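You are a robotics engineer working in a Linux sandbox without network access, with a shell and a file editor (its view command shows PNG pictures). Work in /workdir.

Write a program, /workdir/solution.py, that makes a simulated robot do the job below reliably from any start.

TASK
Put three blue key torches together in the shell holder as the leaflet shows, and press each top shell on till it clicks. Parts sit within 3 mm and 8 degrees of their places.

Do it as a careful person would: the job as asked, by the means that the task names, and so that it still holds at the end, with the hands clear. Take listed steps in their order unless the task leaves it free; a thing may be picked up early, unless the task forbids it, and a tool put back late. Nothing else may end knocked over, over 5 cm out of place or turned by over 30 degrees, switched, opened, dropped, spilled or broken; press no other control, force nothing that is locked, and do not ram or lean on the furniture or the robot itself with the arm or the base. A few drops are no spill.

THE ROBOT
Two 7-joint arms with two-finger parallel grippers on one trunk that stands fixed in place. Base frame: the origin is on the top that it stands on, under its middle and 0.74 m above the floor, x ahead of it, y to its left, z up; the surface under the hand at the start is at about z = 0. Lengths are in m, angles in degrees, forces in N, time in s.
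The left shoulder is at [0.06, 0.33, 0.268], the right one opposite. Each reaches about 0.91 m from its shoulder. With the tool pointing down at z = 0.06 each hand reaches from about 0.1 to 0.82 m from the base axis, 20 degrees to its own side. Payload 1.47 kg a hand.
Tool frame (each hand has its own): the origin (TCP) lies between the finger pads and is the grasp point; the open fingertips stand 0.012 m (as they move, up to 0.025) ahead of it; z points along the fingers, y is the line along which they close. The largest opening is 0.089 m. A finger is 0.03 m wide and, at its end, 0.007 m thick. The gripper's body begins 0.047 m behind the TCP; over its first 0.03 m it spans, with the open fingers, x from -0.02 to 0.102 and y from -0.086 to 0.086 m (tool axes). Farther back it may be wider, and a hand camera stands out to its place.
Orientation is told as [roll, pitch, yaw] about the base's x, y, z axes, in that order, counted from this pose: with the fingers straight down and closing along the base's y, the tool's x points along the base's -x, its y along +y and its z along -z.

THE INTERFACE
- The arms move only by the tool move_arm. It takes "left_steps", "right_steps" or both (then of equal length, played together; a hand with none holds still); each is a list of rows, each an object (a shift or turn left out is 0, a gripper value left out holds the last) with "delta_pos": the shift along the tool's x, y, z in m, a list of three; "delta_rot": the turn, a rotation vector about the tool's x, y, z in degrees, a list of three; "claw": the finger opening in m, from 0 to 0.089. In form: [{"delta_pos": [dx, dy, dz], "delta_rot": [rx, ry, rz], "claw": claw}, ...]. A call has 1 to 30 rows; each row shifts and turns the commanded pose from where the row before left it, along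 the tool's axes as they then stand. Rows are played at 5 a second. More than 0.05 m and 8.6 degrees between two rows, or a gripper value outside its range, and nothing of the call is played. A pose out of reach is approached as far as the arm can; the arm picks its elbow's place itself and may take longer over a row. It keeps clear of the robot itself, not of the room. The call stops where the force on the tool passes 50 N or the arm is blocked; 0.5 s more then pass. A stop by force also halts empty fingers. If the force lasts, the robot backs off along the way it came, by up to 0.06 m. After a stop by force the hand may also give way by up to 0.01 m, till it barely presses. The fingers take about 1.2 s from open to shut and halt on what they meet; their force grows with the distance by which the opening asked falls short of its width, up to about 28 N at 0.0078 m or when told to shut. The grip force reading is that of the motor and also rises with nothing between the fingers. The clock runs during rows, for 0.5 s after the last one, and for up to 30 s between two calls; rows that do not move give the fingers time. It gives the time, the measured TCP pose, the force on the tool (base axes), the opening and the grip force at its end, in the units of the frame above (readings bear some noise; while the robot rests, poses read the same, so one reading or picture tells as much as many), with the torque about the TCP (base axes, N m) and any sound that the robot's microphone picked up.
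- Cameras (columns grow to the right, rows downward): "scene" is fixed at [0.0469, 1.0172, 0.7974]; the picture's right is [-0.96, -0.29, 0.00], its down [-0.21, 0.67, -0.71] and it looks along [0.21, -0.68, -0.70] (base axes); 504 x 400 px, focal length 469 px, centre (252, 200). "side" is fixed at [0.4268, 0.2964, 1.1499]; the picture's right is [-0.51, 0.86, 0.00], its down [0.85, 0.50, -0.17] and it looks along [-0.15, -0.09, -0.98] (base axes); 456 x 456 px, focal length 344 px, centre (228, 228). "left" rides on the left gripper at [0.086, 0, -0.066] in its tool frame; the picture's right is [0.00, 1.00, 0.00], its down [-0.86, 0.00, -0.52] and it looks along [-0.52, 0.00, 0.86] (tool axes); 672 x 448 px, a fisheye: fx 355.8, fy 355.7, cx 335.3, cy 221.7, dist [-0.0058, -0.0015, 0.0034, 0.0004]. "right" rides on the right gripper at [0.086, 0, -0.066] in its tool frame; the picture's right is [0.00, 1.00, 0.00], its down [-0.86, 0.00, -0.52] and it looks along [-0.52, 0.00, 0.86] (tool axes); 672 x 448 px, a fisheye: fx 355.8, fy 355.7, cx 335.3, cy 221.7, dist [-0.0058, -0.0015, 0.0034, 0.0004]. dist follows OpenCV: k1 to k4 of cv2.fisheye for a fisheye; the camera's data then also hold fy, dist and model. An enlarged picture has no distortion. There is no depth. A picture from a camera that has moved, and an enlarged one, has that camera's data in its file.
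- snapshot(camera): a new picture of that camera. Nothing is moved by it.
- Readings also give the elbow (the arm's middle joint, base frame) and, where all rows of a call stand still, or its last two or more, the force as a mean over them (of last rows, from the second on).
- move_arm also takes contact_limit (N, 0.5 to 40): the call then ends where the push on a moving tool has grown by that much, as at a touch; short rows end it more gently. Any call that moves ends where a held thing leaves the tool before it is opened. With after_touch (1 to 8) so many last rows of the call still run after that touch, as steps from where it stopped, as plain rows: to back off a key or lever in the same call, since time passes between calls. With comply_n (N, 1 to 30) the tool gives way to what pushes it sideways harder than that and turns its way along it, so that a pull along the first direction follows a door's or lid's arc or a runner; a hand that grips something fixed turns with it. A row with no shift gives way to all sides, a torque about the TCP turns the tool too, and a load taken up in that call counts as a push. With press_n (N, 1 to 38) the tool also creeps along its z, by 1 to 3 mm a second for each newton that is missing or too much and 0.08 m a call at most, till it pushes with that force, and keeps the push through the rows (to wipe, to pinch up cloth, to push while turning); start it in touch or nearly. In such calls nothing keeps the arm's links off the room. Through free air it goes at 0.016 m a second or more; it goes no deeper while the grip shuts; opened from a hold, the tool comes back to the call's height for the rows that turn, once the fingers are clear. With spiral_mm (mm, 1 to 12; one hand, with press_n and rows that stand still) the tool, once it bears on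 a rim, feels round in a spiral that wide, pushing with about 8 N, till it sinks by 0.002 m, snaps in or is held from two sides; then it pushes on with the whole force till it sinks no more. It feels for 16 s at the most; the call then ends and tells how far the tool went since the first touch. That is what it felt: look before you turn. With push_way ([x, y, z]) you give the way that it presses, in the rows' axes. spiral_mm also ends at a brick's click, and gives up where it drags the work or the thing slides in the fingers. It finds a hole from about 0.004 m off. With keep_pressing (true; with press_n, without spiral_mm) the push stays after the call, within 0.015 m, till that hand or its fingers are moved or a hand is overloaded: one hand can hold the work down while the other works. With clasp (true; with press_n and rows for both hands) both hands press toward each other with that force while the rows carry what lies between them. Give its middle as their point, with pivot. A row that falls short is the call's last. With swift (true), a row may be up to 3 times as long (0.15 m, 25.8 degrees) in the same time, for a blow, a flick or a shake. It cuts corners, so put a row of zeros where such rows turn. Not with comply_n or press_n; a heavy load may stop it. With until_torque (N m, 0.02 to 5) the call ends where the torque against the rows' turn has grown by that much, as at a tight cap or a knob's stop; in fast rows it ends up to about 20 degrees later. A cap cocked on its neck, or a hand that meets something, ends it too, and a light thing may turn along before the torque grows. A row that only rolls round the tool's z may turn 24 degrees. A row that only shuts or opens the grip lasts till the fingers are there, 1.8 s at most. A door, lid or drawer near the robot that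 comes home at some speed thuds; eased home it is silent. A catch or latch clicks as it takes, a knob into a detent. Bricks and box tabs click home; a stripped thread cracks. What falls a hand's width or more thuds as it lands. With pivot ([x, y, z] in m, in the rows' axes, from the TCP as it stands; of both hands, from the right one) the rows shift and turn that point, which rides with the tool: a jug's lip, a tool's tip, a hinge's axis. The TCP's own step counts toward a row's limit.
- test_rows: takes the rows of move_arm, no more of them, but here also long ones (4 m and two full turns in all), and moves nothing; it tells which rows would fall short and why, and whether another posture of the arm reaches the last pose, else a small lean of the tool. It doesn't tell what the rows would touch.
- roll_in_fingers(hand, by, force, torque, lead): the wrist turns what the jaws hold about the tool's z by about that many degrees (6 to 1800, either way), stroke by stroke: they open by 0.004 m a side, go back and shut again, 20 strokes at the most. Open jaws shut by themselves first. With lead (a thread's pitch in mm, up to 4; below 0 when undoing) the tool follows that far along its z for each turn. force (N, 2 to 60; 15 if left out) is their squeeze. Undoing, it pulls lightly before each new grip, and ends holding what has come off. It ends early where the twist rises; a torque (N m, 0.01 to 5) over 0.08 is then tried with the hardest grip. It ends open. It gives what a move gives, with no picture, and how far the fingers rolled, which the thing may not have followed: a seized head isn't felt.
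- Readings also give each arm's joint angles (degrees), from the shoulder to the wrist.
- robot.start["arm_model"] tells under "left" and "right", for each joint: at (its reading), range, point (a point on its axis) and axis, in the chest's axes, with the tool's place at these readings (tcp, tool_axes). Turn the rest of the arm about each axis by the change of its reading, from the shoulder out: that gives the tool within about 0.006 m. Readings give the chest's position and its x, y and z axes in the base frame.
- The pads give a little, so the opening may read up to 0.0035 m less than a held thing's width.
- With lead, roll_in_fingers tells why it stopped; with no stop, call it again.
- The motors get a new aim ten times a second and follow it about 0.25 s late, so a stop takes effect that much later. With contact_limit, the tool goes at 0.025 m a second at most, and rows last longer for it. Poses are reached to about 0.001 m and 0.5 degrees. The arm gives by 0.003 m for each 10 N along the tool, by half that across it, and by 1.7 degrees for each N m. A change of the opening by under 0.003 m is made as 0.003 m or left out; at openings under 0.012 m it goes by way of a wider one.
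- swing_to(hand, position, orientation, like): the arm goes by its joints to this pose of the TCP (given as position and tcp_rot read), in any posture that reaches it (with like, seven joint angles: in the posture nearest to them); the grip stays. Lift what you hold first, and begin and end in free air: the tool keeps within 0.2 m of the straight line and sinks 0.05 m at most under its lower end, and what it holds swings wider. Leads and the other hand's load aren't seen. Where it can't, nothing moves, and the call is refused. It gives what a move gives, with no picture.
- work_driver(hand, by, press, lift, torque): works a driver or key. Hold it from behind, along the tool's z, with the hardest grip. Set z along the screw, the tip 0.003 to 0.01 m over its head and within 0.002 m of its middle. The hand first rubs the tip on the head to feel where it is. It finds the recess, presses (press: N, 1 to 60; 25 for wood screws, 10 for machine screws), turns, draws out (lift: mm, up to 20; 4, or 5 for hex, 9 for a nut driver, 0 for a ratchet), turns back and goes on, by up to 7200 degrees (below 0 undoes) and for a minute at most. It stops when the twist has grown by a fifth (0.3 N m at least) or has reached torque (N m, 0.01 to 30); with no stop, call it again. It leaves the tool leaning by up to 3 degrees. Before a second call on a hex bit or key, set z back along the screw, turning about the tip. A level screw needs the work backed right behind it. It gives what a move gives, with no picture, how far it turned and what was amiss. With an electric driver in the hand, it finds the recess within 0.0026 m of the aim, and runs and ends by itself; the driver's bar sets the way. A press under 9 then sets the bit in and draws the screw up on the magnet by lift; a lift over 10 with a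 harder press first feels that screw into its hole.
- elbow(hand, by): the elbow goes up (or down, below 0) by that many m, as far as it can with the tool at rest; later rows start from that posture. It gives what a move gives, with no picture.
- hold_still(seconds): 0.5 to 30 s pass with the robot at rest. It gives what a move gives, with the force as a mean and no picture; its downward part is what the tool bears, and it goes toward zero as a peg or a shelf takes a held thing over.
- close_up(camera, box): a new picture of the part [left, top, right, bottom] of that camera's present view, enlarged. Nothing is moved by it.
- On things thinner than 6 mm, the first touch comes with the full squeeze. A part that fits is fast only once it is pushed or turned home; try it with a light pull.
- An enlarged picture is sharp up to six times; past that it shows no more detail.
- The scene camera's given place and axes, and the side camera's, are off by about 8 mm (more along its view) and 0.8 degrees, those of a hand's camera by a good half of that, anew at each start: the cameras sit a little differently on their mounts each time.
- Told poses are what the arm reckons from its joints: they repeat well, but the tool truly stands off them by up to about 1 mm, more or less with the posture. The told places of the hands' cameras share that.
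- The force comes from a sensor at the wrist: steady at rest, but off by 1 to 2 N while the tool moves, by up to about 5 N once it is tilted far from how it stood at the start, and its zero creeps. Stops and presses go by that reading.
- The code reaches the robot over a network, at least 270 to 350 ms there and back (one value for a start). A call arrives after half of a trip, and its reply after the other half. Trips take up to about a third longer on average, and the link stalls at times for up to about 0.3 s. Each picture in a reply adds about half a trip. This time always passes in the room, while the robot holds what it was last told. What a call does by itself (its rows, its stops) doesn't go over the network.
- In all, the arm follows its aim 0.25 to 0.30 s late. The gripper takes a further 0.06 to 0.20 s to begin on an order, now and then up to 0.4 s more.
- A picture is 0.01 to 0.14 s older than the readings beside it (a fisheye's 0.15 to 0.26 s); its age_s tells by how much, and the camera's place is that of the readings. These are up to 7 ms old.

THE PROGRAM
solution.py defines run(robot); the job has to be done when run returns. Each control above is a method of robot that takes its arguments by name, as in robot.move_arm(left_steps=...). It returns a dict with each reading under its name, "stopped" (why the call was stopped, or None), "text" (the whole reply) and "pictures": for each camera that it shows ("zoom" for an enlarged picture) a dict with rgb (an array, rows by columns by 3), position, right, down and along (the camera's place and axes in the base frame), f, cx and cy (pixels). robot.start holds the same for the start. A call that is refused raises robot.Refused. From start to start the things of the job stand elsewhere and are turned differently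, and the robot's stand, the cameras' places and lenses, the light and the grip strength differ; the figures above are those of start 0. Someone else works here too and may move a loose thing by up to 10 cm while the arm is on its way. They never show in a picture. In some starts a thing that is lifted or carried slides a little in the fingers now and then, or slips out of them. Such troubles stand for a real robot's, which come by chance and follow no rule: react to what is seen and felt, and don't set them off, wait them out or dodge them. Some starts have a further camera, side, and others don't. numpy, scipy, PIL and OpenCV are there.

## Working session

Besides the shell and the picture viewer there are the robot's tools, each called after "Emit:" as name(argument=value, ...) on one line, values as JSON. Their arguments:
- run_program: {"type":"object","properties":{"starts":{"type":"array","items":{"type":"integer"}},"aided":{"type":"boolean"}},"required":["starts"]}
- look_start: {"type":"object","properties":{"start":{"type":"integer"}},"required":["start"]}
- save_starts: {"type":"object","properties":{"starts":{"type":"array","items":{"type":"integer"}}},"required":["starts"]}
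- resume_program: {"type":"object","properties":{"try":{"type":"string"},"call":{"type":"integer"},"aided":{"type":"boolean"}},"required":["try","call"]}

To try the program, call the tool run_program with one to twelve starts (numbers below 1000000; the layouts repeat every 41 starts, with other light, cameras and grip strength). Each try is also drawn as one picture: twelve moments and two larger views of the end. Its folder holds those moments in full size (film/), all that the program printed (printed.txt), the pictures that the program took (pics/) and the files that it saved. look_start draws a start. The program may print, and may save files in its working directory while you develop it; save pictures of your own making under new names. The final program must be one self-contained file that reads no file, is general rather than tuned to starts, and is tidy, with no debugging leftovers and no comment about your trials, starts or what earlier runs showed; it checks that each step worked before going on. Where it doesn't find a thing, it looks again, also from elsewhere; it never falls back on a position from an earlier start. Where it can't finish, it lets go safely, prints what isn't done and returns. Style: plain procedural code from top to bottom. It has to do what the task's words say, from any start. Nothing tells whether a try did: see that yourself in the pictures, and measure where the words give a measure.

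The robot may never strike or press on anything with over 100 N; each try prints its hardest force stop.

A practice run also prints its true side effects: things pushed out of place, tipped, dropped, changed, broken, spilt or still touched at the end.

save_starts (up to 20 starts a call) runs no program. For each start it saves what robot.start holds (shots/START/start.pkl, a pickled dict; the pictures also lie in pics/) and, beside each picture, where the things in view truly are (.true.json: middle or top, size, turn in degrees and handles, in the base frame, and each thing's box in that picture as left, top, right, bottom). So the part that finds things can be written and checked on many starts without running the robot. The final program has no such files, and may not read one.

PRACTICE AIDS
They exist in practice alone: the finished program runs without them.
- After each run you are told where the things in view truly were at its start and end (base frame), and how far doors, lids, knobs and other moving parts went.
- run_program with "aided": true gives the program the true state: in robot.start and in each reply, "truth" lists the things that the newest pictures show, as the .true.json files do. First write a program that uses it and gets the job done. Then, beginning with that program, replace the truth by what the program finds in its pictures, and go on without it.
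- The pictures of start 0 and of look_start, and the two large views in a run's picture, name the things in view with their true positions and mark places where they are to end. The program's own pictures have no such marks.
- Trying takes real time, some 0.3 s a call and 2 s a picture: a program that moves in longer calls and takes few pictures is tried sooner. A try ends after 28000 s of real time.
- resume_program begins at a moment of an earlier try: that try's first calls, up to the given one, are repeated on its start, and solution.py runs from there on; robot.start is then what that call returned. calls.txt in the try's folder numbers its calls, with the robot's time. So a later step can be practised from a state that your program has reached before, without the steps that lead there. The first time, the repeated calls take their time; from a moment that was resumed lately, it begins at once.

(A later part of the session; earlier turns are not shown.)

```bash
cd /workdir; cat src/70_handle.py; cat src/80_main.py
```

```text
# ------------------------------------------------------------------ taking a part


def lower(arm, goal, heights, step=1.5):
    """Go down to the goal by way of these heights over it, till something is met. Returns the height left.

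    The force reading wavers as the tool moves, so a touch where none is due counts only the second time.
    """
    for height in heights:
        if all(arm['pose'][2, 3] > goal[2, 3] + height and move(arm, [drawn_back(goal, height)], step, contact_limit=3)
               for _ in range(1 + (height >= 0))):
            break
    trace('    lower', heights[-1], arm['pose'][:3, 3] - goal[:3, 3], six_of(inverse(goal) @ arm['pose'])[3:], arm['force'], arm['gap'])
    return arm['pose'][2, 3] - goal[2, 3]


def rise(arm):
    move(arm, [drawn_back(arm['aim'], 5), drawn_back(arm['aim'], 14), clear_above(arm, arm['aim'], arm['gap'])], 12)


def holds(way):
    return way['width'] - 4.5 < way['arm']['gap'] < way['span'] + 2.5


def let_go(way, slack=5):
    arm = way['arm']
    set_fingers(arm, max(way['span'], arm['gap']) + slack)
    trace('  opened', arm['gap'], arm['force'])
    arm['load'] = arm['load'][:0]
    rise(arm)


def look_again(world, arm, thing):
    """Measure a loose part from close by. Returns how far it lies from where it was thought to be, or None."""
    model, leeway = KINDS[thing['kind']]['model'], PERCHED if thing.get('perched') else ON_MAT
    view = close_view(arm, points_of(thing), 12)
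    clear = [screened(view, neighbours(world, thing))]
    results = [best_fit(model, clear, [thing['pose']], leeway)]
    results += [refine(model, clear, pose, leeway, (0.4, 0.2)) for reach, swing, count in ((4, 5, 1), (12, 180, 2))
                for pose, _ in locate(model, view, thing['pose'], reach, swing, leeway, count)]
    pose, found = max(results, key=lambda result: result[1] + 0.05 * (max(gap_between(thing['pose'], result[0])) < 6))
    trace('  look', thing['kind'], arm['hand'], six_of(pose), 'moved', six_of(inverse(thing['pose']) @ pose), [round(float(f), 2) for p, f in results])
    if found < 0.42:
        return None
    off = max(gap_between(thing['pose'], pose))
    thing['pose'] = pose
    return off


def take(world, thing, way):
    """Look at the part again, grip it and lift it. Returns whether the hand holds it."""
    arm, tool = way['arm'], thing['pose'] @ way['pose']
    if not travel(world, arm, clear_above(arm, tool, way['gap']), min(way['gap'] + 20, WIDEST)):
        arm['failed'] += [tool, tool]
        return False
    off = look_again(world, arm, thing)
    if off is None:
        arm['failed'].append(tool)
        find_again(world, arm, thing)
    if off is None or off > 5:
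        return False
    tool = thing['pose'] @ way['pose']
    move(arm, [drawn_back(tool, 30)], claw=way['gap'])
    left = lower(arm, tool, (14, 5), 4)
    floor, underside = floor_under(world, points_of(thing).mean(0)), points_of(thing)[:, 2].min()
    if lowest(tool, way['width']) < floor + 3.5 and underside < floor + 2.5 and left < 6.5:
        # So near to what the part lies on, the height is felt.
        left = lower(arm, tool, (-9,), 2) + lowest(tool, arm['gap']) - underside
        move(arm, [raised(tool, left)])
    elif left < 6.5:
        left = lower(arm, tool, (0,), 2.5)
    arrived = left < 3.5 and norm((arm['pose'] - tool)[:2, 3]) < 2.5
    if arrived:
        set_fingers(arm, max(way['width'] - 8, 0))
    trace('  gripped', left, arm['gap'], arm['force'], arm['pose'][:3, 3] - tool[:3, 3])
    if not (arrived and holds(way)):
        trace('  GRIP FAILED')
        arm['failed'].append(tool)
        let_go(way, way['gap'] - max(way['span'], arm['gap']))
        return False
    way.update(taken=arm['pose'], held=inverse(arm['pose']) @ thing['pose'])
    arm['load'] = apply(way['held'], KINDS[thing['kind']]['model']['points'])
    thing['perched'] = False
    rise(arm)
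    return still_held(world, thing, way)


def still_held(world, thing, way):
    """Whether the part is still between the fingers; if it isn't, it is looked for."""
    arm = way['arm']
    thing['pose'] = arm['pose'] @ way['held']
    if holds(way):
        return True
    trace('  LOST', thing['kind'], six_of(thing['pose']), arm['gap'], arm['text'][:200].split('\n')[0], arm['text'][-60:].split('\n')[-1])
    let_go(way)
    find_again(world, arm, thing)
    return False


def measure_held(thing, way):
    """See how the part lies in the fingers now. Returns whether it was seen.

    Along the line of sight, a small part's place is hardly told by the picture.
    """
    arm, model = way['arm'], KINDS[thing['kind']]['model']
    thing['pose'] = arm['pose'] @ way['held']
    views = [close_view(arm, points_of(thing), 8)]
    tips = shift(apply(way['held'], middle_of(model))[0], 0, tip_ahead(way['width']) - 4)
    x, _, z = (tips - arm['eye'])[:3, 3]
    axes = arm['pose'] @ tips @ turn(y=np.degrees(np.arctan2(x, z)))
    for slides, tilts in (((0, 2, -2, 4, -4), (0,)), ((0, 2.5, -2.5, 5, -5, 8, -8), (0, 12, -12, 24, -24))):
        guesses = [axes @ shift(x) @ turn(y=tilt) @ inverse(axes) @ thing['pose'] for x in slides for tilt in tilts]
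        pose, found = best_fit(model, views, guesses, (3, 1, size_of(model) ** 2 / 500, 2, 8, 2), axes)
        trace('  held', six_of(inverse(thing['pose']) @ pose), found, 'gap', arm['gap'])
        if found > 0.56:
            break
    if found > 0.4:
        thing['pose'], way['held'] = pose, inverse(arm['pose']) @ pose
    return found > 0.4


def lay_down(world, thing, way, seat):
    """Put the held part on a free place of the table, or else back where it was taken."""
    arm = way['arm']
    for seats in ([seat], [seat], [], [], None):
        stop = None if seats is None else stop_for(world, thing, way, seats)
        if stop is None and seats is not None:
            continue
        tool = way['taken'] if stop is None else stop @ way['release']
        if travel(world, arm, clear_above(arm, tool, arm['gap']), step=25):
            if not move(arm, [drawn_back(tool, 30)], 12) and lower(arm, tool, (12, 5), 4) < 7:
                lower(arm, tool, (-6,), 2)
        if not still_held(world, thing, way):
            return
        if stop is None or gap_between(arm['pose'], tool)[0] < 22:
            trace('  laid', thing['kind'], six_of(thing['pose']))
            if stop is not None:
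                thing['pose'] = stop @ way['rest']
            let_go(way)
            return
        trace('  STOP FAILED')
        arm['failed'] += [tool, tool]
        rise(arm)


# ------------------------------------------------------------------ putting a part in

IN_NEST = (2, 2, 1.5, 0.4, 0.4, 1.5)
# For each kind of part: how far over its seat it meets the first thing that could stop it, how low in
# the torch the fingertips can go, how far it may drop into its seat, and how far it may sit off the pads' place.
SEATING = {
    'bottom shell': (9, 1, 3, 6), 'cell module': (6, RIM, 3, 4), 'reflector': (8, RIM, 4.5, 5),
    'button': (4, RIM, 3.3, 1.5), 'swivel ring': (4, 2, 0, 6), 'top shell': (4, RIM - 3, 0, 6)}
# Where to aim beside the seat, along and across the part, in one try after another.
NUDGES = [(0, 0), (0, 0.5), (0, -0.5), (0, 0), (-0.7, 0), (0.7, 0)]


def vantage(world, thing, way, seat, points):
    """A pose near the seat, with the tool turned as for it, from which the camera sees these points."""
    arm = way['arm']
    above = clear_above(arm, seat @ way['pose'], arm['gap'])
    choices = []
    for x in (0, -20, -40, -60):
        for y in (0, 35, -35, 70, -70):
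            tool = above @ shift(x, y)
            if in_reach(arm, tool, 3) and room_left(world, apply(tool, np.vstack([hand_points(60), arm['load']]))) > 6:
                view = screened(dict(outlook(arm, tool), **arm['lens']), [dict(thing, pose=tool @ way['held'])])
                choices.append((share_in_sight(view, points) - np.hypot(x, y) / 400, tool))
    return max(choices, key=lambda choice: choice[0], default=(0, above))[1]


def measure_nest(world, view, nest):
    """The pose of the torch in this nest: that of its bottom shell, or of the outline printed for it; or None."""
    parts = parts_in(world, nest)
    shell = parts.pop('bottom shell', None)
    model, pose = (KINDS['bottom shell']['model'], shell['pose']) if shell else (NEST, nest_pose(world, nest))
    guesses = [pose @ shift(x, y) for x, y in ((0, 0), (2, 0), (-2, 0), (0, 1.6), (0, -1.6))]
    seen, found = best_fit(model, [screened(view, parts.values())], guesses, IN_NEST)
    trace('  nest', nest, six_of(inverse(nest_pose(world, nest)) @ seen), found)
    if found < 0.4:
        return None
    if shell:
        shell['pose'] = seen
    return seen


def unrolled(kind, pose):
    """A pose in a part's frame, less its roll about the torch's axis if the part may turn freely about that."""
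    return turn(x=-np.degrees(np.arctan(pose[2, 1] / pose[1, 1])) * (kind in ('reflector', 'swivel ring'))) @ pose


def height_to_spare(thing, way):
    """How far over its seat the part will be when the fingertips meet the torch; None if the grip has gone astray."""
    kind, grip = thing['kind'], unrolled(thing['kind'], inverse(way['held']))
    _, floor, drop, leeway = SEATING[kind]
    askew = kind == 'swivel ring' and abs(way['held'][1, 2]) > 0.09
    spare = max(floor - apply(KINDS[kind]['seat'] @ grip, hand_points(way['width']))[:, 2].min(), 0)
    slide = (apply(grip, [0, 0, 25]) - apply(way['pose'], [0, 0, 25]))[0]
    trace('  grip off', spare, slide, gap_between(grip, way['pose'])[1])
    return None if askew or spare > drop or not -6 < slide < leeway or gap_between(grip, way['pose'])[1] > 16 else spare


def put_in(world, thing, way, nest):
    """Lower the held part into its seat and let go. If it won't go in, it is laid on the table."""
    arm, kind = way['arm'], thing['kind']
    torch = nest_pose(world, nest)
    outline = apply(torch, NEST['points'])
    for nudge in NUDGES:
        arrived = travel(world, arm, vantage(world, thing, way, torch @ KINDS[kind]['seat'], outline), step=25)
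        if not still_held(world, thing, way):
            return
        if not arrived:
            arm['failed'].append(torch @ KINDS[kind]['seat'] @ way['pose'])
            break
        spare = height_to_spare(thing, way) if measure_held(thing, way) else None
        seen = measure_nest(world, screened(close_view(arm, outline, 8), [thing]), nest)
        if spare is None or seen is None:
            break
        seat = seen @ KINDS[kind]['seat']
        tool, entry = seat @ shift(*nudge) @ unrolled(kind, inverse(way['held'])), SEATING[kind][0]
        move(arm, [at_height(tool, arm['pose'][2, 3]), raised(tool, entry + 14)], 15)
        if not still_held(world, thing, way):
            return
        left = lower(arm, tool, (entry + 8, entry + 4.5, entry + 1.5), 3)
        if left < entry + 3:
            left = lower(arm, tool, (-3,))
        trace('  left', kind, left, 'spare', spare, 'nudge', nudge)
        if kind == 'cell module' and spare + 1.6 < left < entry + 3:
            play(arm, [{}] * 5, press_n=6, spiral_mm=3)
            arm['aim'] = arm['pose']
            left = arm['pose'][2, 3] - tool[2, 3]
            trace('  SPIRAL', arm['pose'][:3, 3] - tool[:3, 3], arm['force'], [l for l in arm['text'].split('\n') if ':' not in l[:28]])
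        if left < spare + (2.9 if kind == 'top shell' else 1.6) or not holds(way):
            if kind == 'top shell' and holds(way):
                thing['clicked'] = push(arm, 12)
            thing.update(pose=seat, nest=nest)
            let_go(way, 2.4 if kind == 'button' else 5)
            return
        trace('  STUCK')
        rise(arm)
    trace('  GIVING UP THIS GRIP')
    way.update(release_for(kind, inverse(way['held']), way['width']))
    lay_down(world, thing, way, torch @ KINDS[kind]['seat'])
    if parts_in(world, nest):
        inspect(world, arm, nest)


def push(arm, force):
    """Press down from where the tool touches, up to this force. Returns whether that clicked.

    The arm yields by turning at its shoulder. It is aimed along that turn, or the fingers would drag the work.
    """
    x, y, z = arm['pose'][:3, 3] - arm['shoulder']
    start = arm['pose']
    move(arm, [shift(*force * np.array([x * z, y * z, -x * x - y * y]) / (x * x + y * y)) @ arm['pose']], 1.6, contact_limit=force)
    heard = ' '.join(line for line in arm['text'].splitlines() if line.startswith('heard'))
    trace('  pressed', force, six_of(inverse(start) @ arm['pose']), arm['force'], heard, arm['text'].split('\n')[0], [l for l in arm['text'].split('\n') if 'stopped' in l])
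    return 'snap' in heard or 'click' in heard


def press_shut(world, arm, nest):
    """Press the top shell on with the shut fingertips. One that won't click is taken off again."""
    top = parts_in(world, nest)['top shell']
    yaw = 180 * round((yaw_of(arm['pose'] @ DOWN) - yaw_of(top['pose'])) / 180)
    for x, force in ((-6, 32), (-6, 38), (-24, 38), (24, 38)):
        tool = top['pose'] @ hand_pose(x, 1.65, 2 * RIM + tip_ahead(0), yaw)
        travel(world, arm, clear_above(arm, raised(tool, 8), 0), 0)
        move(arm, [raised(tool, 9)])
        lower(arm, tool, (-4,))
        top['clicked'] = push(arm, force) or top.get('clicked')
        rise(arm)
        if top['clicked']:
            true_up(world, arm, nest)
            return
    trace('  NO CLICK')
    seat = top['pose']
    top.update(pose=raised(seat, 3), perched=True)
    del top['nest']
    for way in ways_to_take(world, top, other_grips('top shell', top['pose']))[:1]:
        if take(world, top, way):
            lay_down(world, top, way, seat)


def square_up(world, thing, seat):
    """Bring a part back in line by shutting the fingers where it should be."""
    thing['pose'] = seat
    for way in ways_to_take(world, thing, seat_grips(thing['kind']))[:1]:
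        arm, tool, gap = way['arm'], seat @ way['pose'], way['width'] + 16
        if travel(world, arm, clear_above(arm, tool, gap), gap):
            if lower(arm, tool, (14, 0), 4) < 3:
                set_fingers(arm, way['width'] - (thing['kind'] == 'bottom shell'))
            let_go(way, 10)


def true_up(world, arm, nest):
    """Closing a torch can swing its ring aside. If it did, the fingers bring the ring back in line."""
    top, ring = (parts_in(world, nest)[kind] for kind in ('top shell', 'swivel ring'))
    twist = polar(arm, arm['pose'])[3]
    for pitch in (31, 20, 10):
        travel(world, arm, lookout(world, arm, apply(top['pose'], [-30, 0, RIM]), 150, twist, pitch), WIDEST)
        view = close_view(arm, np.vstack([points_of(top), points_of(ring)]), 6)
        guesses = [top['pose'] @ shift(0, y) for y in (0, 1.6, -1.6)]
        pose, found = best_fit(KINDS['top shell']['model'], [view], guesses, IN_NEST)
        if found > 0.42:
            top['pose'] = pose
        ring['pose'] = top['pose'] @ KINDS['swivel ring']['seat']
        guesses = [ring['pose'] @ shift(17) @ turn(z=yaw) @ shift(-17) for yaw in (0, 4, -4, 8, -8)]
        trace('  top', six_of(inverse(nest_pose(world, nest)) @ pose), found)
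        pose, found = best_fit(KINDS['swivel ring']['model'], [screened(view, [top])], guesses, (2, 2, 1, 4, 4, 6))
        trace('  ring', six_of(inverse(ring['pose']) @ pose), found)
        if found > 0.42 and abs(apply(inverse(ring['pose']) @ pose, [-8.2, 0, 0])[1]) < 1.9:
            return
        trace('  RING ASKEW')
        square_up(world, ring, ring['pose'])


def sits(world, thing, view):
    """Measure a part of a torch, and return whether it is in its place."""
    part, outer = KINDS[thing['kind']], thing['kind'] == 'bottom shell'
    torch = nest_pose(world, thing['nest']) if outer else parts_in(world, thing['nest'])['bottom shell']['pose']
    seat = torch @ part['seat']
    guesses = [thing['pose']] + [raised(seat, z) for z in (3, 6)]
    pose, found = best_fit(part['model'], [screened(view, neighbours(world, thing))], guesses, (2, 2, 2, 4, 4, 4))
    distance, angle = gap_between(shift(), unrolled(thing['kind'], inverse(seat) @ pose))
    good = found > 0.42 and (distance < 6 and angle < 3.5 if outer else distance < 2.6 and angle < 6)
    trace('  check', thing['kind'], six_of(inverse(seat) @ pose), found, '' if good else 'BAD')
    if found > 0.42 and not (good and outer):
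        thing['pose'] = pose
    return good


def inspect(world, arm, nest):
    """Return whether the parts of this open torch sit in their places; those that don't count as loose again."""
    parts = parts_in(world, nest)
    shell, doubted = parts['bottom shell'], list(parts.values())
    twist = polar(arm, arm['pose'])[3]
    for again in (0, 1, 2):
        target = np.mean([points_of(thing).mean(0) for thing in doubted], 0)
        travel(world, arm, lookout(world, arm, target, 165, twist + again * (60 if twist < 180 else -60), 10 * again), WIDEST)
        view = close_view(arm, np.vstack([points_of(thing) for thing in parts.values()]), 6)
        measure_nest(world, view, nest)
        if all(thing is not shell for thing in doubted) or sits(world, shell, view):
            doubted = [thing for thing in doubted if thing is not shell
                       and not sits(world, thing, close_view(arm, points_of(thing), 10) if again else view)]
        elif again < 2:
            trace('  SQUARE UP')
            square_up(world, shell, nest_pose(world, nest))
        if not doubted:
            return True
    for thing in doubted:
        trace('  MISPLACED', thing['kind'])
        thing['perched'] = True
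        del thing['nest']
    return False


# ------------------------------------------------------------------ the job


def loose_parts(world, kind):
    return [thing for thing in world['things'] if thing['kind'] == kind and 'nest' not in thing]


def next_move(world, loose, nests):
    """The one of these parts that is easiest to bring to one of these nests, the way and the nest; or None.

    Where no grip serves at both ends, the way has a stop on the table.
    """
    kind = loose[0]['kind']
    seats = {nest: nest_pose(world, nest) @ KINDS[kind]['seat'] for nest in nests}
    moves = []
    for thing in loose:
        ways = [(direct_way(world, thing, seat), nest) for nest, seat in seats.items()]
        ways = [(way, nest) for way, nest in ways if way]
        moves += [(way['price'] + len(ways) + 3 * thing.get('tries', 0), thing, way, nest) for way, nest in ways]
    for _, thing, way, nest in sorted(moves, key=lambda move: move[0]):
        if allowed(world, thing, way):
            return thing, way, nest
    relays = [(thing, way) for thing in loose for way in ways_to_take(world, thing, other_grips(kind, thing['pose'], True))[:60]]
    relays.sort(key=lambda relay: relay[1]['price'] + 3 * relay[0].get('tries', 0))
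    for thing, way in islice((relay for relay in relays if allowed(world, *relay)), 16):
        for nest in nests:
            if stop_for(world, thing, way, [seats[nest]]) is not None:
                return thing, way, nest
    return None


def nests_lacking(world, kind):
    """The nests that hold all the parts before this kind, and not this one."""
    before = list(KINDS)[:list(KINDS).index(kind)]
    held = [parts_in(world, nest) for nest in range(3)]
    return [nest for nest in range(3) if kind not in held[nest] and all(other in held[nest] for other in before)]


def advance(world, kind):
    """Bring one part of this kind nearer to its seat. Returns whether there was anything to try."""
    if not loose_parts(world, kind):
        seek(world, world['arms'][0], kind, world['holder'][:3, 3], np.inf)
    loose = loose_parts(world, kind)
    on_holder = [thing for thing in loose if floor_under(world, points_of(thing).mean(0)) == PLATE and thing.get('tries', 0) < 4]
    choices = (next_move(world, group, nests_lacking(world, kind)) for group in (on_holder, loose) if group)
    choice = next(filter(None, choices), None)
    if choice is None:
        trace('NO WAY', kind)
        return False
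    thing, way, nest = choice
    trace(kind, 'to', nest, way['arm']['hand'], 'price', way['price'], 'relay' * ('release' in way))
    if kind == 'top shell' and 'release' not in way and not inspect(world, way['arm'], nest):
        return True
    thing['tries'] = thing.get('tries', 0) + 1
    if take(world, thing, way):
        if 'release' in way:
            lay_down(world, thing, way, nest_pose(world, nest) @ KINDS[kind]['seat'])
            thing['tries'] -= 1
        else:
            put_in(world, thing, way, nest)
    if 'nest' in thing and kind == 'top shell':
        press_shut(world, way['arm'], nest)
    elif 'nest' in thing:
        inspect(world, way['arm'], nest)
    save_world(world)
    return True


def forget(world, kind):
    """Forget the loose parts of this kind and the grips that failed, so that they are seen and tried afresh."""
    world['things'] = [thing for thing in world['things'] if thing['kind'] != kind or 'nest' in thing]
    for arm in world['arms']:
        arm['failed'] = []


def assemble(world):
    """Put in the parts, kind after kind, going back to any that has left its seat."""
    moves_left = dict.fromkeys(KINDS, 36)
    while True:
        kind = next((kind for kind in KINDS if moves_left[kind] > 0 and nests_lacking(world, kind)), None)
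        if kind is None:
            return
        moves_left[kind] -= 1
        if not advance(world, kind):
            moves_left[kind] -= 8
            forget(world, kind)
            survey(world, True)


def finish(world):
    """Put down what a hand still holds, take the hands clear, and tell what isn't done."""
    for arm in world['arms']:
        if len(arm['load']):
            lower(arm, at_height(arm['pose'], 0), (-1,), 3)
            let_go(dict(arm=arm, span=0))
    for arm in world['arms']:
        park(world, arm)
    for nest in range(3):
        lacking = [kind for kind in KINDS if kind not in parts_in(world, nest)]
        if lacking:
            print('Not done: torch %d lacks its %s.' % (nest + 1, ', '.join(lacking)))


def run(robot):
    world = dict(arms=[new_arm(robot, hand) for hand in ('left', 'right')], things=[], trays=[],
                 holder=None, leaflet=None, wall=np.inf)
    try:
        if take_stock(world):
            assemble(world)
        else:
            print('Not done: the holder was not found.')
    except robot.Refused as refusal:
        print('Stopped, as the robot refused a call:', refusal)
    finish(world)
```

```bash
cd /workdir; sed -n 55,100p src/50_find.py; cat src/30_motion.py; cat src/40_look.py; cat tools/build.sh; cat dev/log.py dev/drop.py dev/first.py dev/one.py; cat tools/odd.sh tools/drops.sh
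```

```text
    return {thing['kind']: thing for thing in world['things'] if thing.get('nest') == nest}


def neighbours(world, thing):
    return [other for other in world['things'] if other is not thing and norm((other['pose'] - thing['pose'])[:3, 3]) < 70]


def nest_pose(world, nest):
    return world['holder'] @ shift(0, (nest - 1) * NEST_PITCH)


def floor_under(world, point):
    """The height of the holder's plate, the tray's board or the mat, whichever lies under this point."""
    for pose, body, height in [(world['holder'], HOLDER_BODY, PLATE)] + [(tray, TRAY, BOARD) for tray in world['trays']]:
        place = apply(inverse(pose), point)[:2]
        if (body[:, :2].min(0) < place).all() and (place < body[:, :2].max(0)).all():
            return height
    return 0.0


def patches(top, mask, colour, least, most):
    """The patches of a mask whose areas lie between these bounds."""
    labels, _ = ndimage.label(ndimage.binary_closing(mask, iterations=2))
    found = [top['ground'][region][labels[region] == k + 1] for k, region in enumerate(ndimage.find_objects(labels))]
    return [dict(colour=colour, middle=patch.mean(0), points=patch, top=top) for patch in found
            if least < len(patch) * 1.25 ** 2 < most and np.ptp(patch, axis=0).max() < 2.2 * np.sqrt(most)]


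def blobs(world, view, colour, strays):
    """Patches of a colour that nothing known accounts for. Strays are looked for on the holder and on other parts too."""
    top = overhead(view, np.r_[view['pose'][:2, 3], 8.0], 440, 1.25)
    things = [thing for thing in world['things'] if thing['kind'] != 'swivel ring' or world['trays']]
    known = [apply(world['leaflet'], leaflet())]
    known += [wire(circle(radii[0] + 6.5) + place, np.tile([0, 200], 12))[0] for place, _, radii in POSTS]
    trays = [apply(tray, TRAY) for tray in world['trays']]
    everything = known + trays + [apply(world['holder'], HOLDER_BODY)] + [points_of(thing) for thing in things]
    free = ~np.any([cover(top, points, 3) for points in everything], 0)
    least, most = AREAS[colour]
    if not strays:
        return patches(top, colours(top)[colour] & free, colour, least, most)
    known += [points_of(thing) for thing in things if KINDS[thing['kind']]['colours'][-1] == colour
              or (colour == 'pale' and thing['kind'] == 'top shell')]
    if colour == 'pale':
        known += trays + [apply(nest_pose(world, nest), BLOCK) for nest in range(3)]
    mask = stray_mask(top, colour) & ~np.any([cover(top, points, 3) for points in known], 0)
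    solid = ndimage.binary_opening(mask, iterations=1 if colour == 'pink' else 3)


# ------------------------------------------------------------------ moving an arm

DOWN = np.diag([-1.0, 1.0, -1.0, 1.0])
WRIST = (0, 0, -247)
WIDEST = 88.9
FELL_SHORT = 'fell short'


def hand_pose(x, y, z, yaw, pitch=0.0):
    return shift(x, y, z) @ turn(z=yaw) @ turn(y=pitch) @ DOWN


def note(arm, reply):
    """Keep the readings of a reply, and return why its call was stopped."""
    hand = arm['hand']
    angles = Rotation.from_euler('xyz', reply[hand + '_tcp_rot'], degrees=True).as_rotvec(degrees=True)
    arm['pose'] = shift(*np.multiply(reply[hand + '_position'], 1000)) @ turn(*angles) @ DOWN
    arm['gap'] = 1000 * reply[hand + '_finger_gap']
    arm['force'] = np.array(reply.get(hand + '_mean force', reply[hand + '_contact_force']))
    arm['joints'] = reply[hand + '_joint angles']
    arm['text'] = reply.get('text', '')
    return reply.get('stopped')


def polar(arm, pose):
    """A tool pose as the wrist's radius and bearing from the shoulder, the height, the twist and two angles of lean.

    The twist runs from 0 to 360, and the wrist can't pass from one end to the other.
    """
    x, y, _ = apply(pose, WRIST) - arm['shoulder']
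    bearing = np.degrees(np.arctan2(y, x))
    axis = np.cross([0, 0, -1], pose[:3, 2])
    lean = axis * np.degrees(np.arctan2(norm(axis), -pose[2, 2])) / (norm(axis) + 1e-12)
    yaw = yaw_of(turn(*-lean) @ pose @ DOWN)
    return np.r_[np.hypot(x, y), bearing, pose[2, 3], (yaw - bearing) % 360, apply(turn(z=-yaw), lean)[:2]]


def unpolar(arm, radius, bearing, height, twist, roll=0.0, pitch=0.0):
    attitude = turn(z=twist) @ turn(roll, pitch) @ DOWN
    x, y, _ = apply(attitude, WRIST)
    return shift(*arm['shoulder'][:2]) @ turn(z=bearing) @ shift(radius - x, -y, height) @ attitude


def path(arm, goals, step=40.0, start=None):
    """Poses round the shoulder through the goals, near enough to each other to be rows."""
    a = polar(arm, arm['pose'] if start is None else start)
    if start is None:
        a[3] += 360 * np.trunc((180 + arm['side'] * arm['joints'][6] - a[3]) / 270)
    poses = []
    for goal in goals:
        b = polar(arm, goal)
        d = b - a
        length = 10 * norm(np.diff([unpolar(arm, *(a + d * k / 10))[:3, 3] for k in range(11)], axis=0)).max()
        count = int(max(length / step, (abs(d[1] + d[3]) + norm(d[4:])) / 7.6) + 0.999) or 1
        poses += [unpolar(arm, *(a + d * (k + 1) / count)) for k in range(count)]
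        a = b
    return poses


def rows_through(start, poses):
    steps = [six_of(inverse(a) @ b) for a, b in zip([start] + poses, poses)]
    return [{'delta_pos': (s[:3] / 1000).tolist(), 'delta_rot': s[3:].tolist()} for s in steps]


def play(arm, rows, **options):
    stopped = note(arm, arm['robot'].move_arm(**{arm['hand'] + '_steps': rows}, **options))
    if stopped:
        arm['aim'] = arm['pose']
    return stopped


def move(arm, goals, step=40.0, claw=None, **options):
    """Go through the goals, and return what stopped the hand, if anything.

    Of a small miss at the end, the next move makes up half, as the rest is scatter.
    """
    while goals:
        poses = path(arm, goals, step)
        poses, goals = poses[:30], poses[30:]
        rows = rows_through(arm['aim'], poses)
        if claw is not None:
            rows[0]['claw'] = claw / 1000
        stopped = play(arm, rows, **options)
        miss = six_of(inverse(poses[-1]) @ arm['pose'])
        if not stopped and ('out of reach' in arm['text'] and norm(miss) > 2 or norm(miss) > 8):
            stopped = FELL_SHORT
        arm['aim'] = arm['pose'] if stopped or np.abs(miss).max() > 1.5 else poses[-1] @ pose_from(miss / 2)
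        if stopped:
            return stopped
    return None


def set_fingers(arm, claw):
    return play(arm, [{'claw': claw / 1000}, {}])


def raised(pose, by):
    return shift(z=by) @ pose


def at_height(pose, height):
    return raised(pose, height - pose[2, 3])


def tip_ahead(gap):
    """How far the fingertips stand ahead of the TCP at this opening."""
    return np.sqrt(55 ** 2 - (gap / 2 - 9) ** 2) - 29.8


# ------------------------------------------------------------------ taking pictures


def camera_pose(picture):
    pose = shift(*np.multiply(picture['position'], 1000))
    axes = np.stack([picture['right'], picture['down'], picture['along']], 1)
    pose[:3, :3] = Rotation.from_matrix(axes).as_matrix()
    return pose


def lens_of(picture):
    lens = dict(f=picture['f'], centre=np.array([picture['cx'], picture['cy']]) - 0.5,
                size=np.array(np.shape(picture['rgb'])[1::-1]))
    if picture.get('model') == 'fisheye':
        lens['dist'] = np.array(picture['dist'])
    return lens


def finger_pose(gap, yaw):
    return turn(z=yaw) @ shift(0, gap / 2, tip_ahead(gap))


def finger_screens(gap):
    """Triangles, in the tool's frame, that hide what the fingers hide."""
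    sections = [(0.6, 16.3, 7.6), (-8, 16.3, 9), (-45, 16.5, 17), (-75, 24, 45)]
    points, faces, _ = loft([wire(rectangle(-x, x, -0.3, y), z)[0] for z, x, y in sections], caps=True)
    return np.vstack([apply(finger_pose(gap, yaw), points)[faces] for yaw in (0, 180)])


def outlook(arm, tool):
    """Where the camera is, and what the fingers hide, with the tool at this pose."""
    return dict(arm=arm, tool=tool, pose=tool @ arm['eye'],
                screens=apply(inverse(arm['eye']), finger_screens(arm['gap'])))


def screened(view, things):
    """The same view, knowing what these things hide."""
    models = [(inverse(view['pose']) @ thing['pose'], KINDS[thing['kind']]['model']) for thing in things]
    return dict(view, screens=np.vstack([view['screens']] + [apply(p, m['points'])[m['faces']] for p, m in models]))


def view_from(arm, picture):
    image = cv2.GaussianBlur(np.asarray(picture['rgb'], np.float32), (0, 0), 0.6 if 'dist' in picture else 1.0)
    noise = np.median(norm(image[::3, 2::3] - image[::3, :-2:3])) / 2
    return dict(outlook(arm, arm['pose']), **lens_of(picture), image=image, faint=1.0 + 2 * noise)


def wide_view(arm):
    return view_from(arm, arm['robot'].snapshot(camera=arm['hand'])['pictures'][arm['hand']])


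def close_view(arm, points, margin=4.0):
    """An enlarged picture that holds these points of the base frame."""
    seen = apply(inverse(arm['pose'] @ arm['eye']), points)
    spots = pixels(arm['lens'], seen)
    room = margin * arm['lens']['f'] / norm(seen).min()
    middle = np.clip((spots.min(0) + spots.max(0)) / 2, 20, arm['lens']['size'] - 20)
    half = max(np.ptp(spots, axis=0).max() / 2 + room, 30)
    box = np.r_[np.maximum(middle - half, 0), np.minimum(middle + half, arm['lens']['size'])]
    reply = arm['robot'].close_up(camera=arm['hand'], box=[int(edge) for edge in box])
    return view_from(arm, reply['pictures']['zoom'])


def new_arm(robot, hand):
    side = 1 if hand == 'left' else -1
    arm = dict(robot=robot, hand=hand, side=side, parked=False, load=np.zeros((0, 3)), failed=[],
               shoulder=np.array([60.0, 330.0 * side, 268.0]))
    note(arm, robot.start)
    picture = robot.snapshot(camera=hand)['pictures'][hand]
    arm['eye'] = inverse(arm['pose']) @ camera_pose(picture)
    arm['lens'] = lens_of(picture)
    arm['aim'] = arm['pose']
    return arm
#!/bin/bash
# build.sh [-r run_dir call] [dev files...]
cd /workdir
R=""
if [ "$1" = "-r" ]; then R="$2"; C="$3"; shift 3; fi
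cat src/[0-8]*.py "$@" > solution.py
if [ -n "$R" ]; then
  F=runs/$R/world_$C.pkl; [ -f $F ] || F=runs/$R/world.pkl
  printf "\nRESUME_CALL = $C\nRESUME_WORLD = '%s'\n" "$(base64 -w0 $F)" >> solution.py
fi
python -m py_compile solution.py && wc -l solution.py

import pickle, time, base64
np.set_printoptions(suppress=True, linewidth=200, precision=2)
LOG = open('log.txt', 'w')
SHOTS = []
CALLS = [0]
BEGUN = time.time()
LIMIT = [3600]
TRUTH = [None]
def trace(*a):
    LOG.write(' '.join(str(round(float(x), 2)) if isinstance(x, (float, np.floating)) else str(x).replace('np.float64', '') for x in a) + '\n'); LOG.flush()
log = trace
_view_from = view_from
def view_from(arm, picture):
    view = _view_from(arm, picture)
    SHOTS.append(dict(hand=arm['hand'], pose=arm['pose'], eye=arm['eye'], gap=arm['gap'], f=picture['f'], position=np.array(picture['position']), truth=TRUTH[0]))
    pickle.dump(SHOTS, open('meta.pkl', 'wb'))
    LOG.write('[%d] ' % (len(SHOTS) - 1))
    return view
class Counted:
    def __init__(self, robot): self.robot = robot; self.start = robot.start; self.Refused = robot.Refused
    def __getattr__(self, name):
        def call(**k):
            CALLS[0] += 1
            if time.time() - BEGUN > LIMIT[0]: raise TimeoutError
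            reply = getattr(self.robot, name)(**k)
            if isinstance(reply, dict) and reply.get('truth'): TRUTH[0] = reply['truth']
            return reply
        return call
def save_world(world, name=None):
    strip = lambda a: {k: v for k, v in a.items() if k != 'robot'}
    pickle.dump(dict(world, arms=[strip(a) for a in world['arms']]), open(name or 'world_%d.pkl' % CALLS[0], 'wb'))
    if not name: trace('=== saved at call', CALLS[0], 'cpu', time.process_time())
def resumed(robot):
    CALLS[0] = RESUME_CALL
    world = pickle.loads(base64.b64decode(RESUME_WORLD))
    world.setdefault('wall', world['holder'][0, 3] + 363)
    robot = Counted(robot)
    for arm in world['arms']: arm['robot'] = robot
    return world

_note = note
def note(arm, reply):
    stopped = _note(arm, reply)
    extra = [l[:150] for l in arm['text'].split('\n') if any(w in l for w in ('reach', 'short', 'clear', 'blocked', 'spiral', 'felt', 'sank'))]
    if VERBOSE[0] and (stopped or extra) and not (stopped and 'as much as was asked' in stopped and not extra): trace('      >>', stopped, extra)
    return stopped
VERBOSE = [True]

DROP_RATE = 0.6
RNG = np.random.default_rng(int(time.time() * 1000) % 100000)
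DROPPED = {}
HELD = [None]
_take = take
def take(world, thing, way):
    HELD[0] = thing['kind']
    return _take(world, thing, way)
_play = play
def play(arm, rows, **options):
    if len(arm['load']) and len(rows) >= 5 and not options and 45 < arm['pose'][2, 3] < 130 and all('claw' not in r for r in rows) \
            and norm(np.sum([r['delta_pos'][:2] for r in rows], 0)) > 0.04 and RNG.random() < DROP_RATE and DROPPED.get(HELD[0], 0) < globals().get('DROPS', {}).get(HELD[0], 1):
        DROPPED[HELD[0]] = DROPPED.get(HELD[0], 0) + 1
        k = int(RNG.integers(max(len(rows) - 5, 0), len(rows) - 1)) if RNG.random() < 0.5 else int(RNG.integers(0, len(rows) - 1))
        gap = arm['gap']
        rows = [dict(r) for r in rows[:k + 4]]
        rows[k]['claw'] = min(gap + 14, 88) / 1000
        _play(arm, rows)
        _play(arm, [{'claw': max(gap - 8, 0) / 1000}, {}])
        arm['aim'] = arm['pose']
        trace('  FORCED DROP', HELD[0], arm['pose'][:3, 3])
        return 'dropped'
    return _play(arm, rows, **options)
_find_again = find_again
def find_again(world, arm, thing):
    _find_again(world, arm, thing)
    trace('  TRUE', [(np.round(np.array(t.get('centre', t.get('middle', [0]))) * 1000).tolist(), t.get('yaw'), t.get('tilt')) for t in TRUTH[0] or [] if thing['kind'].split()[0] in t['name']])
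LIMIT[0] = 4200

_run = run
def run(robot):
    try:
        if 'RESUME_CALL' in globals():
            world = resumed(robot)
            assemble(world)
            finish(world)
        else:
            _run(Counted(robot))
    except TimeoutError:
        print('DEV TIME LIMIT')

def run(robot):
    world = resumed(robot)
    for k in range(STEPS):
        kind = next(kind for kind in globals().get('ONLY', KINDS) if nests_lacking(world, kind))
        advance(world, kind)
#!/bin/bash
# odd.sh run_prefix : unusual lines of each log
for d in /workdir/runs/$1_start*; do echo "== $(basename $d) $(cat $d/printed.txt | head -5 | cut -c1-200 | tr '\n' ' ')"; grep -n "STUCK\|FAILED\|LOST\|BAD\|MISPL\|NO WAY\|GIVING\|SHORT\|SEARCH\|hunt\|REFUSED\|ASKEW\|NO CLICK\|ROLL\|SPIRAL\|blocked" $d/log.txt | sed 's/  */ /g; s/\[ /[/g' | cut -c1-150 | head -${2:-14}; done
#!/bin/bash
# drops.sh RUNDIR [from,to] : short story of a run
sed -n "${2:-1,9999}p" /workdir/runs/$1/log.txt | grep -n -E "DROP|TRUE|^[a-z ]+ to [0-9]|NO WAY|FAILED|MISPL|GIVING|hunt|found|saved|STUCK|NO CLICK|ASKEW|blocked" | sed 's/  */ /g; s/\[ /[/g; s/=== saved at call/@/; s/ cpu.*//' | cut -c1-${3:-140} | awk '/@/{printf " %s\n",$0; next}{printf "%s%s", (NR>1?"\n":""), $0}' | grep -v '^$'
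```

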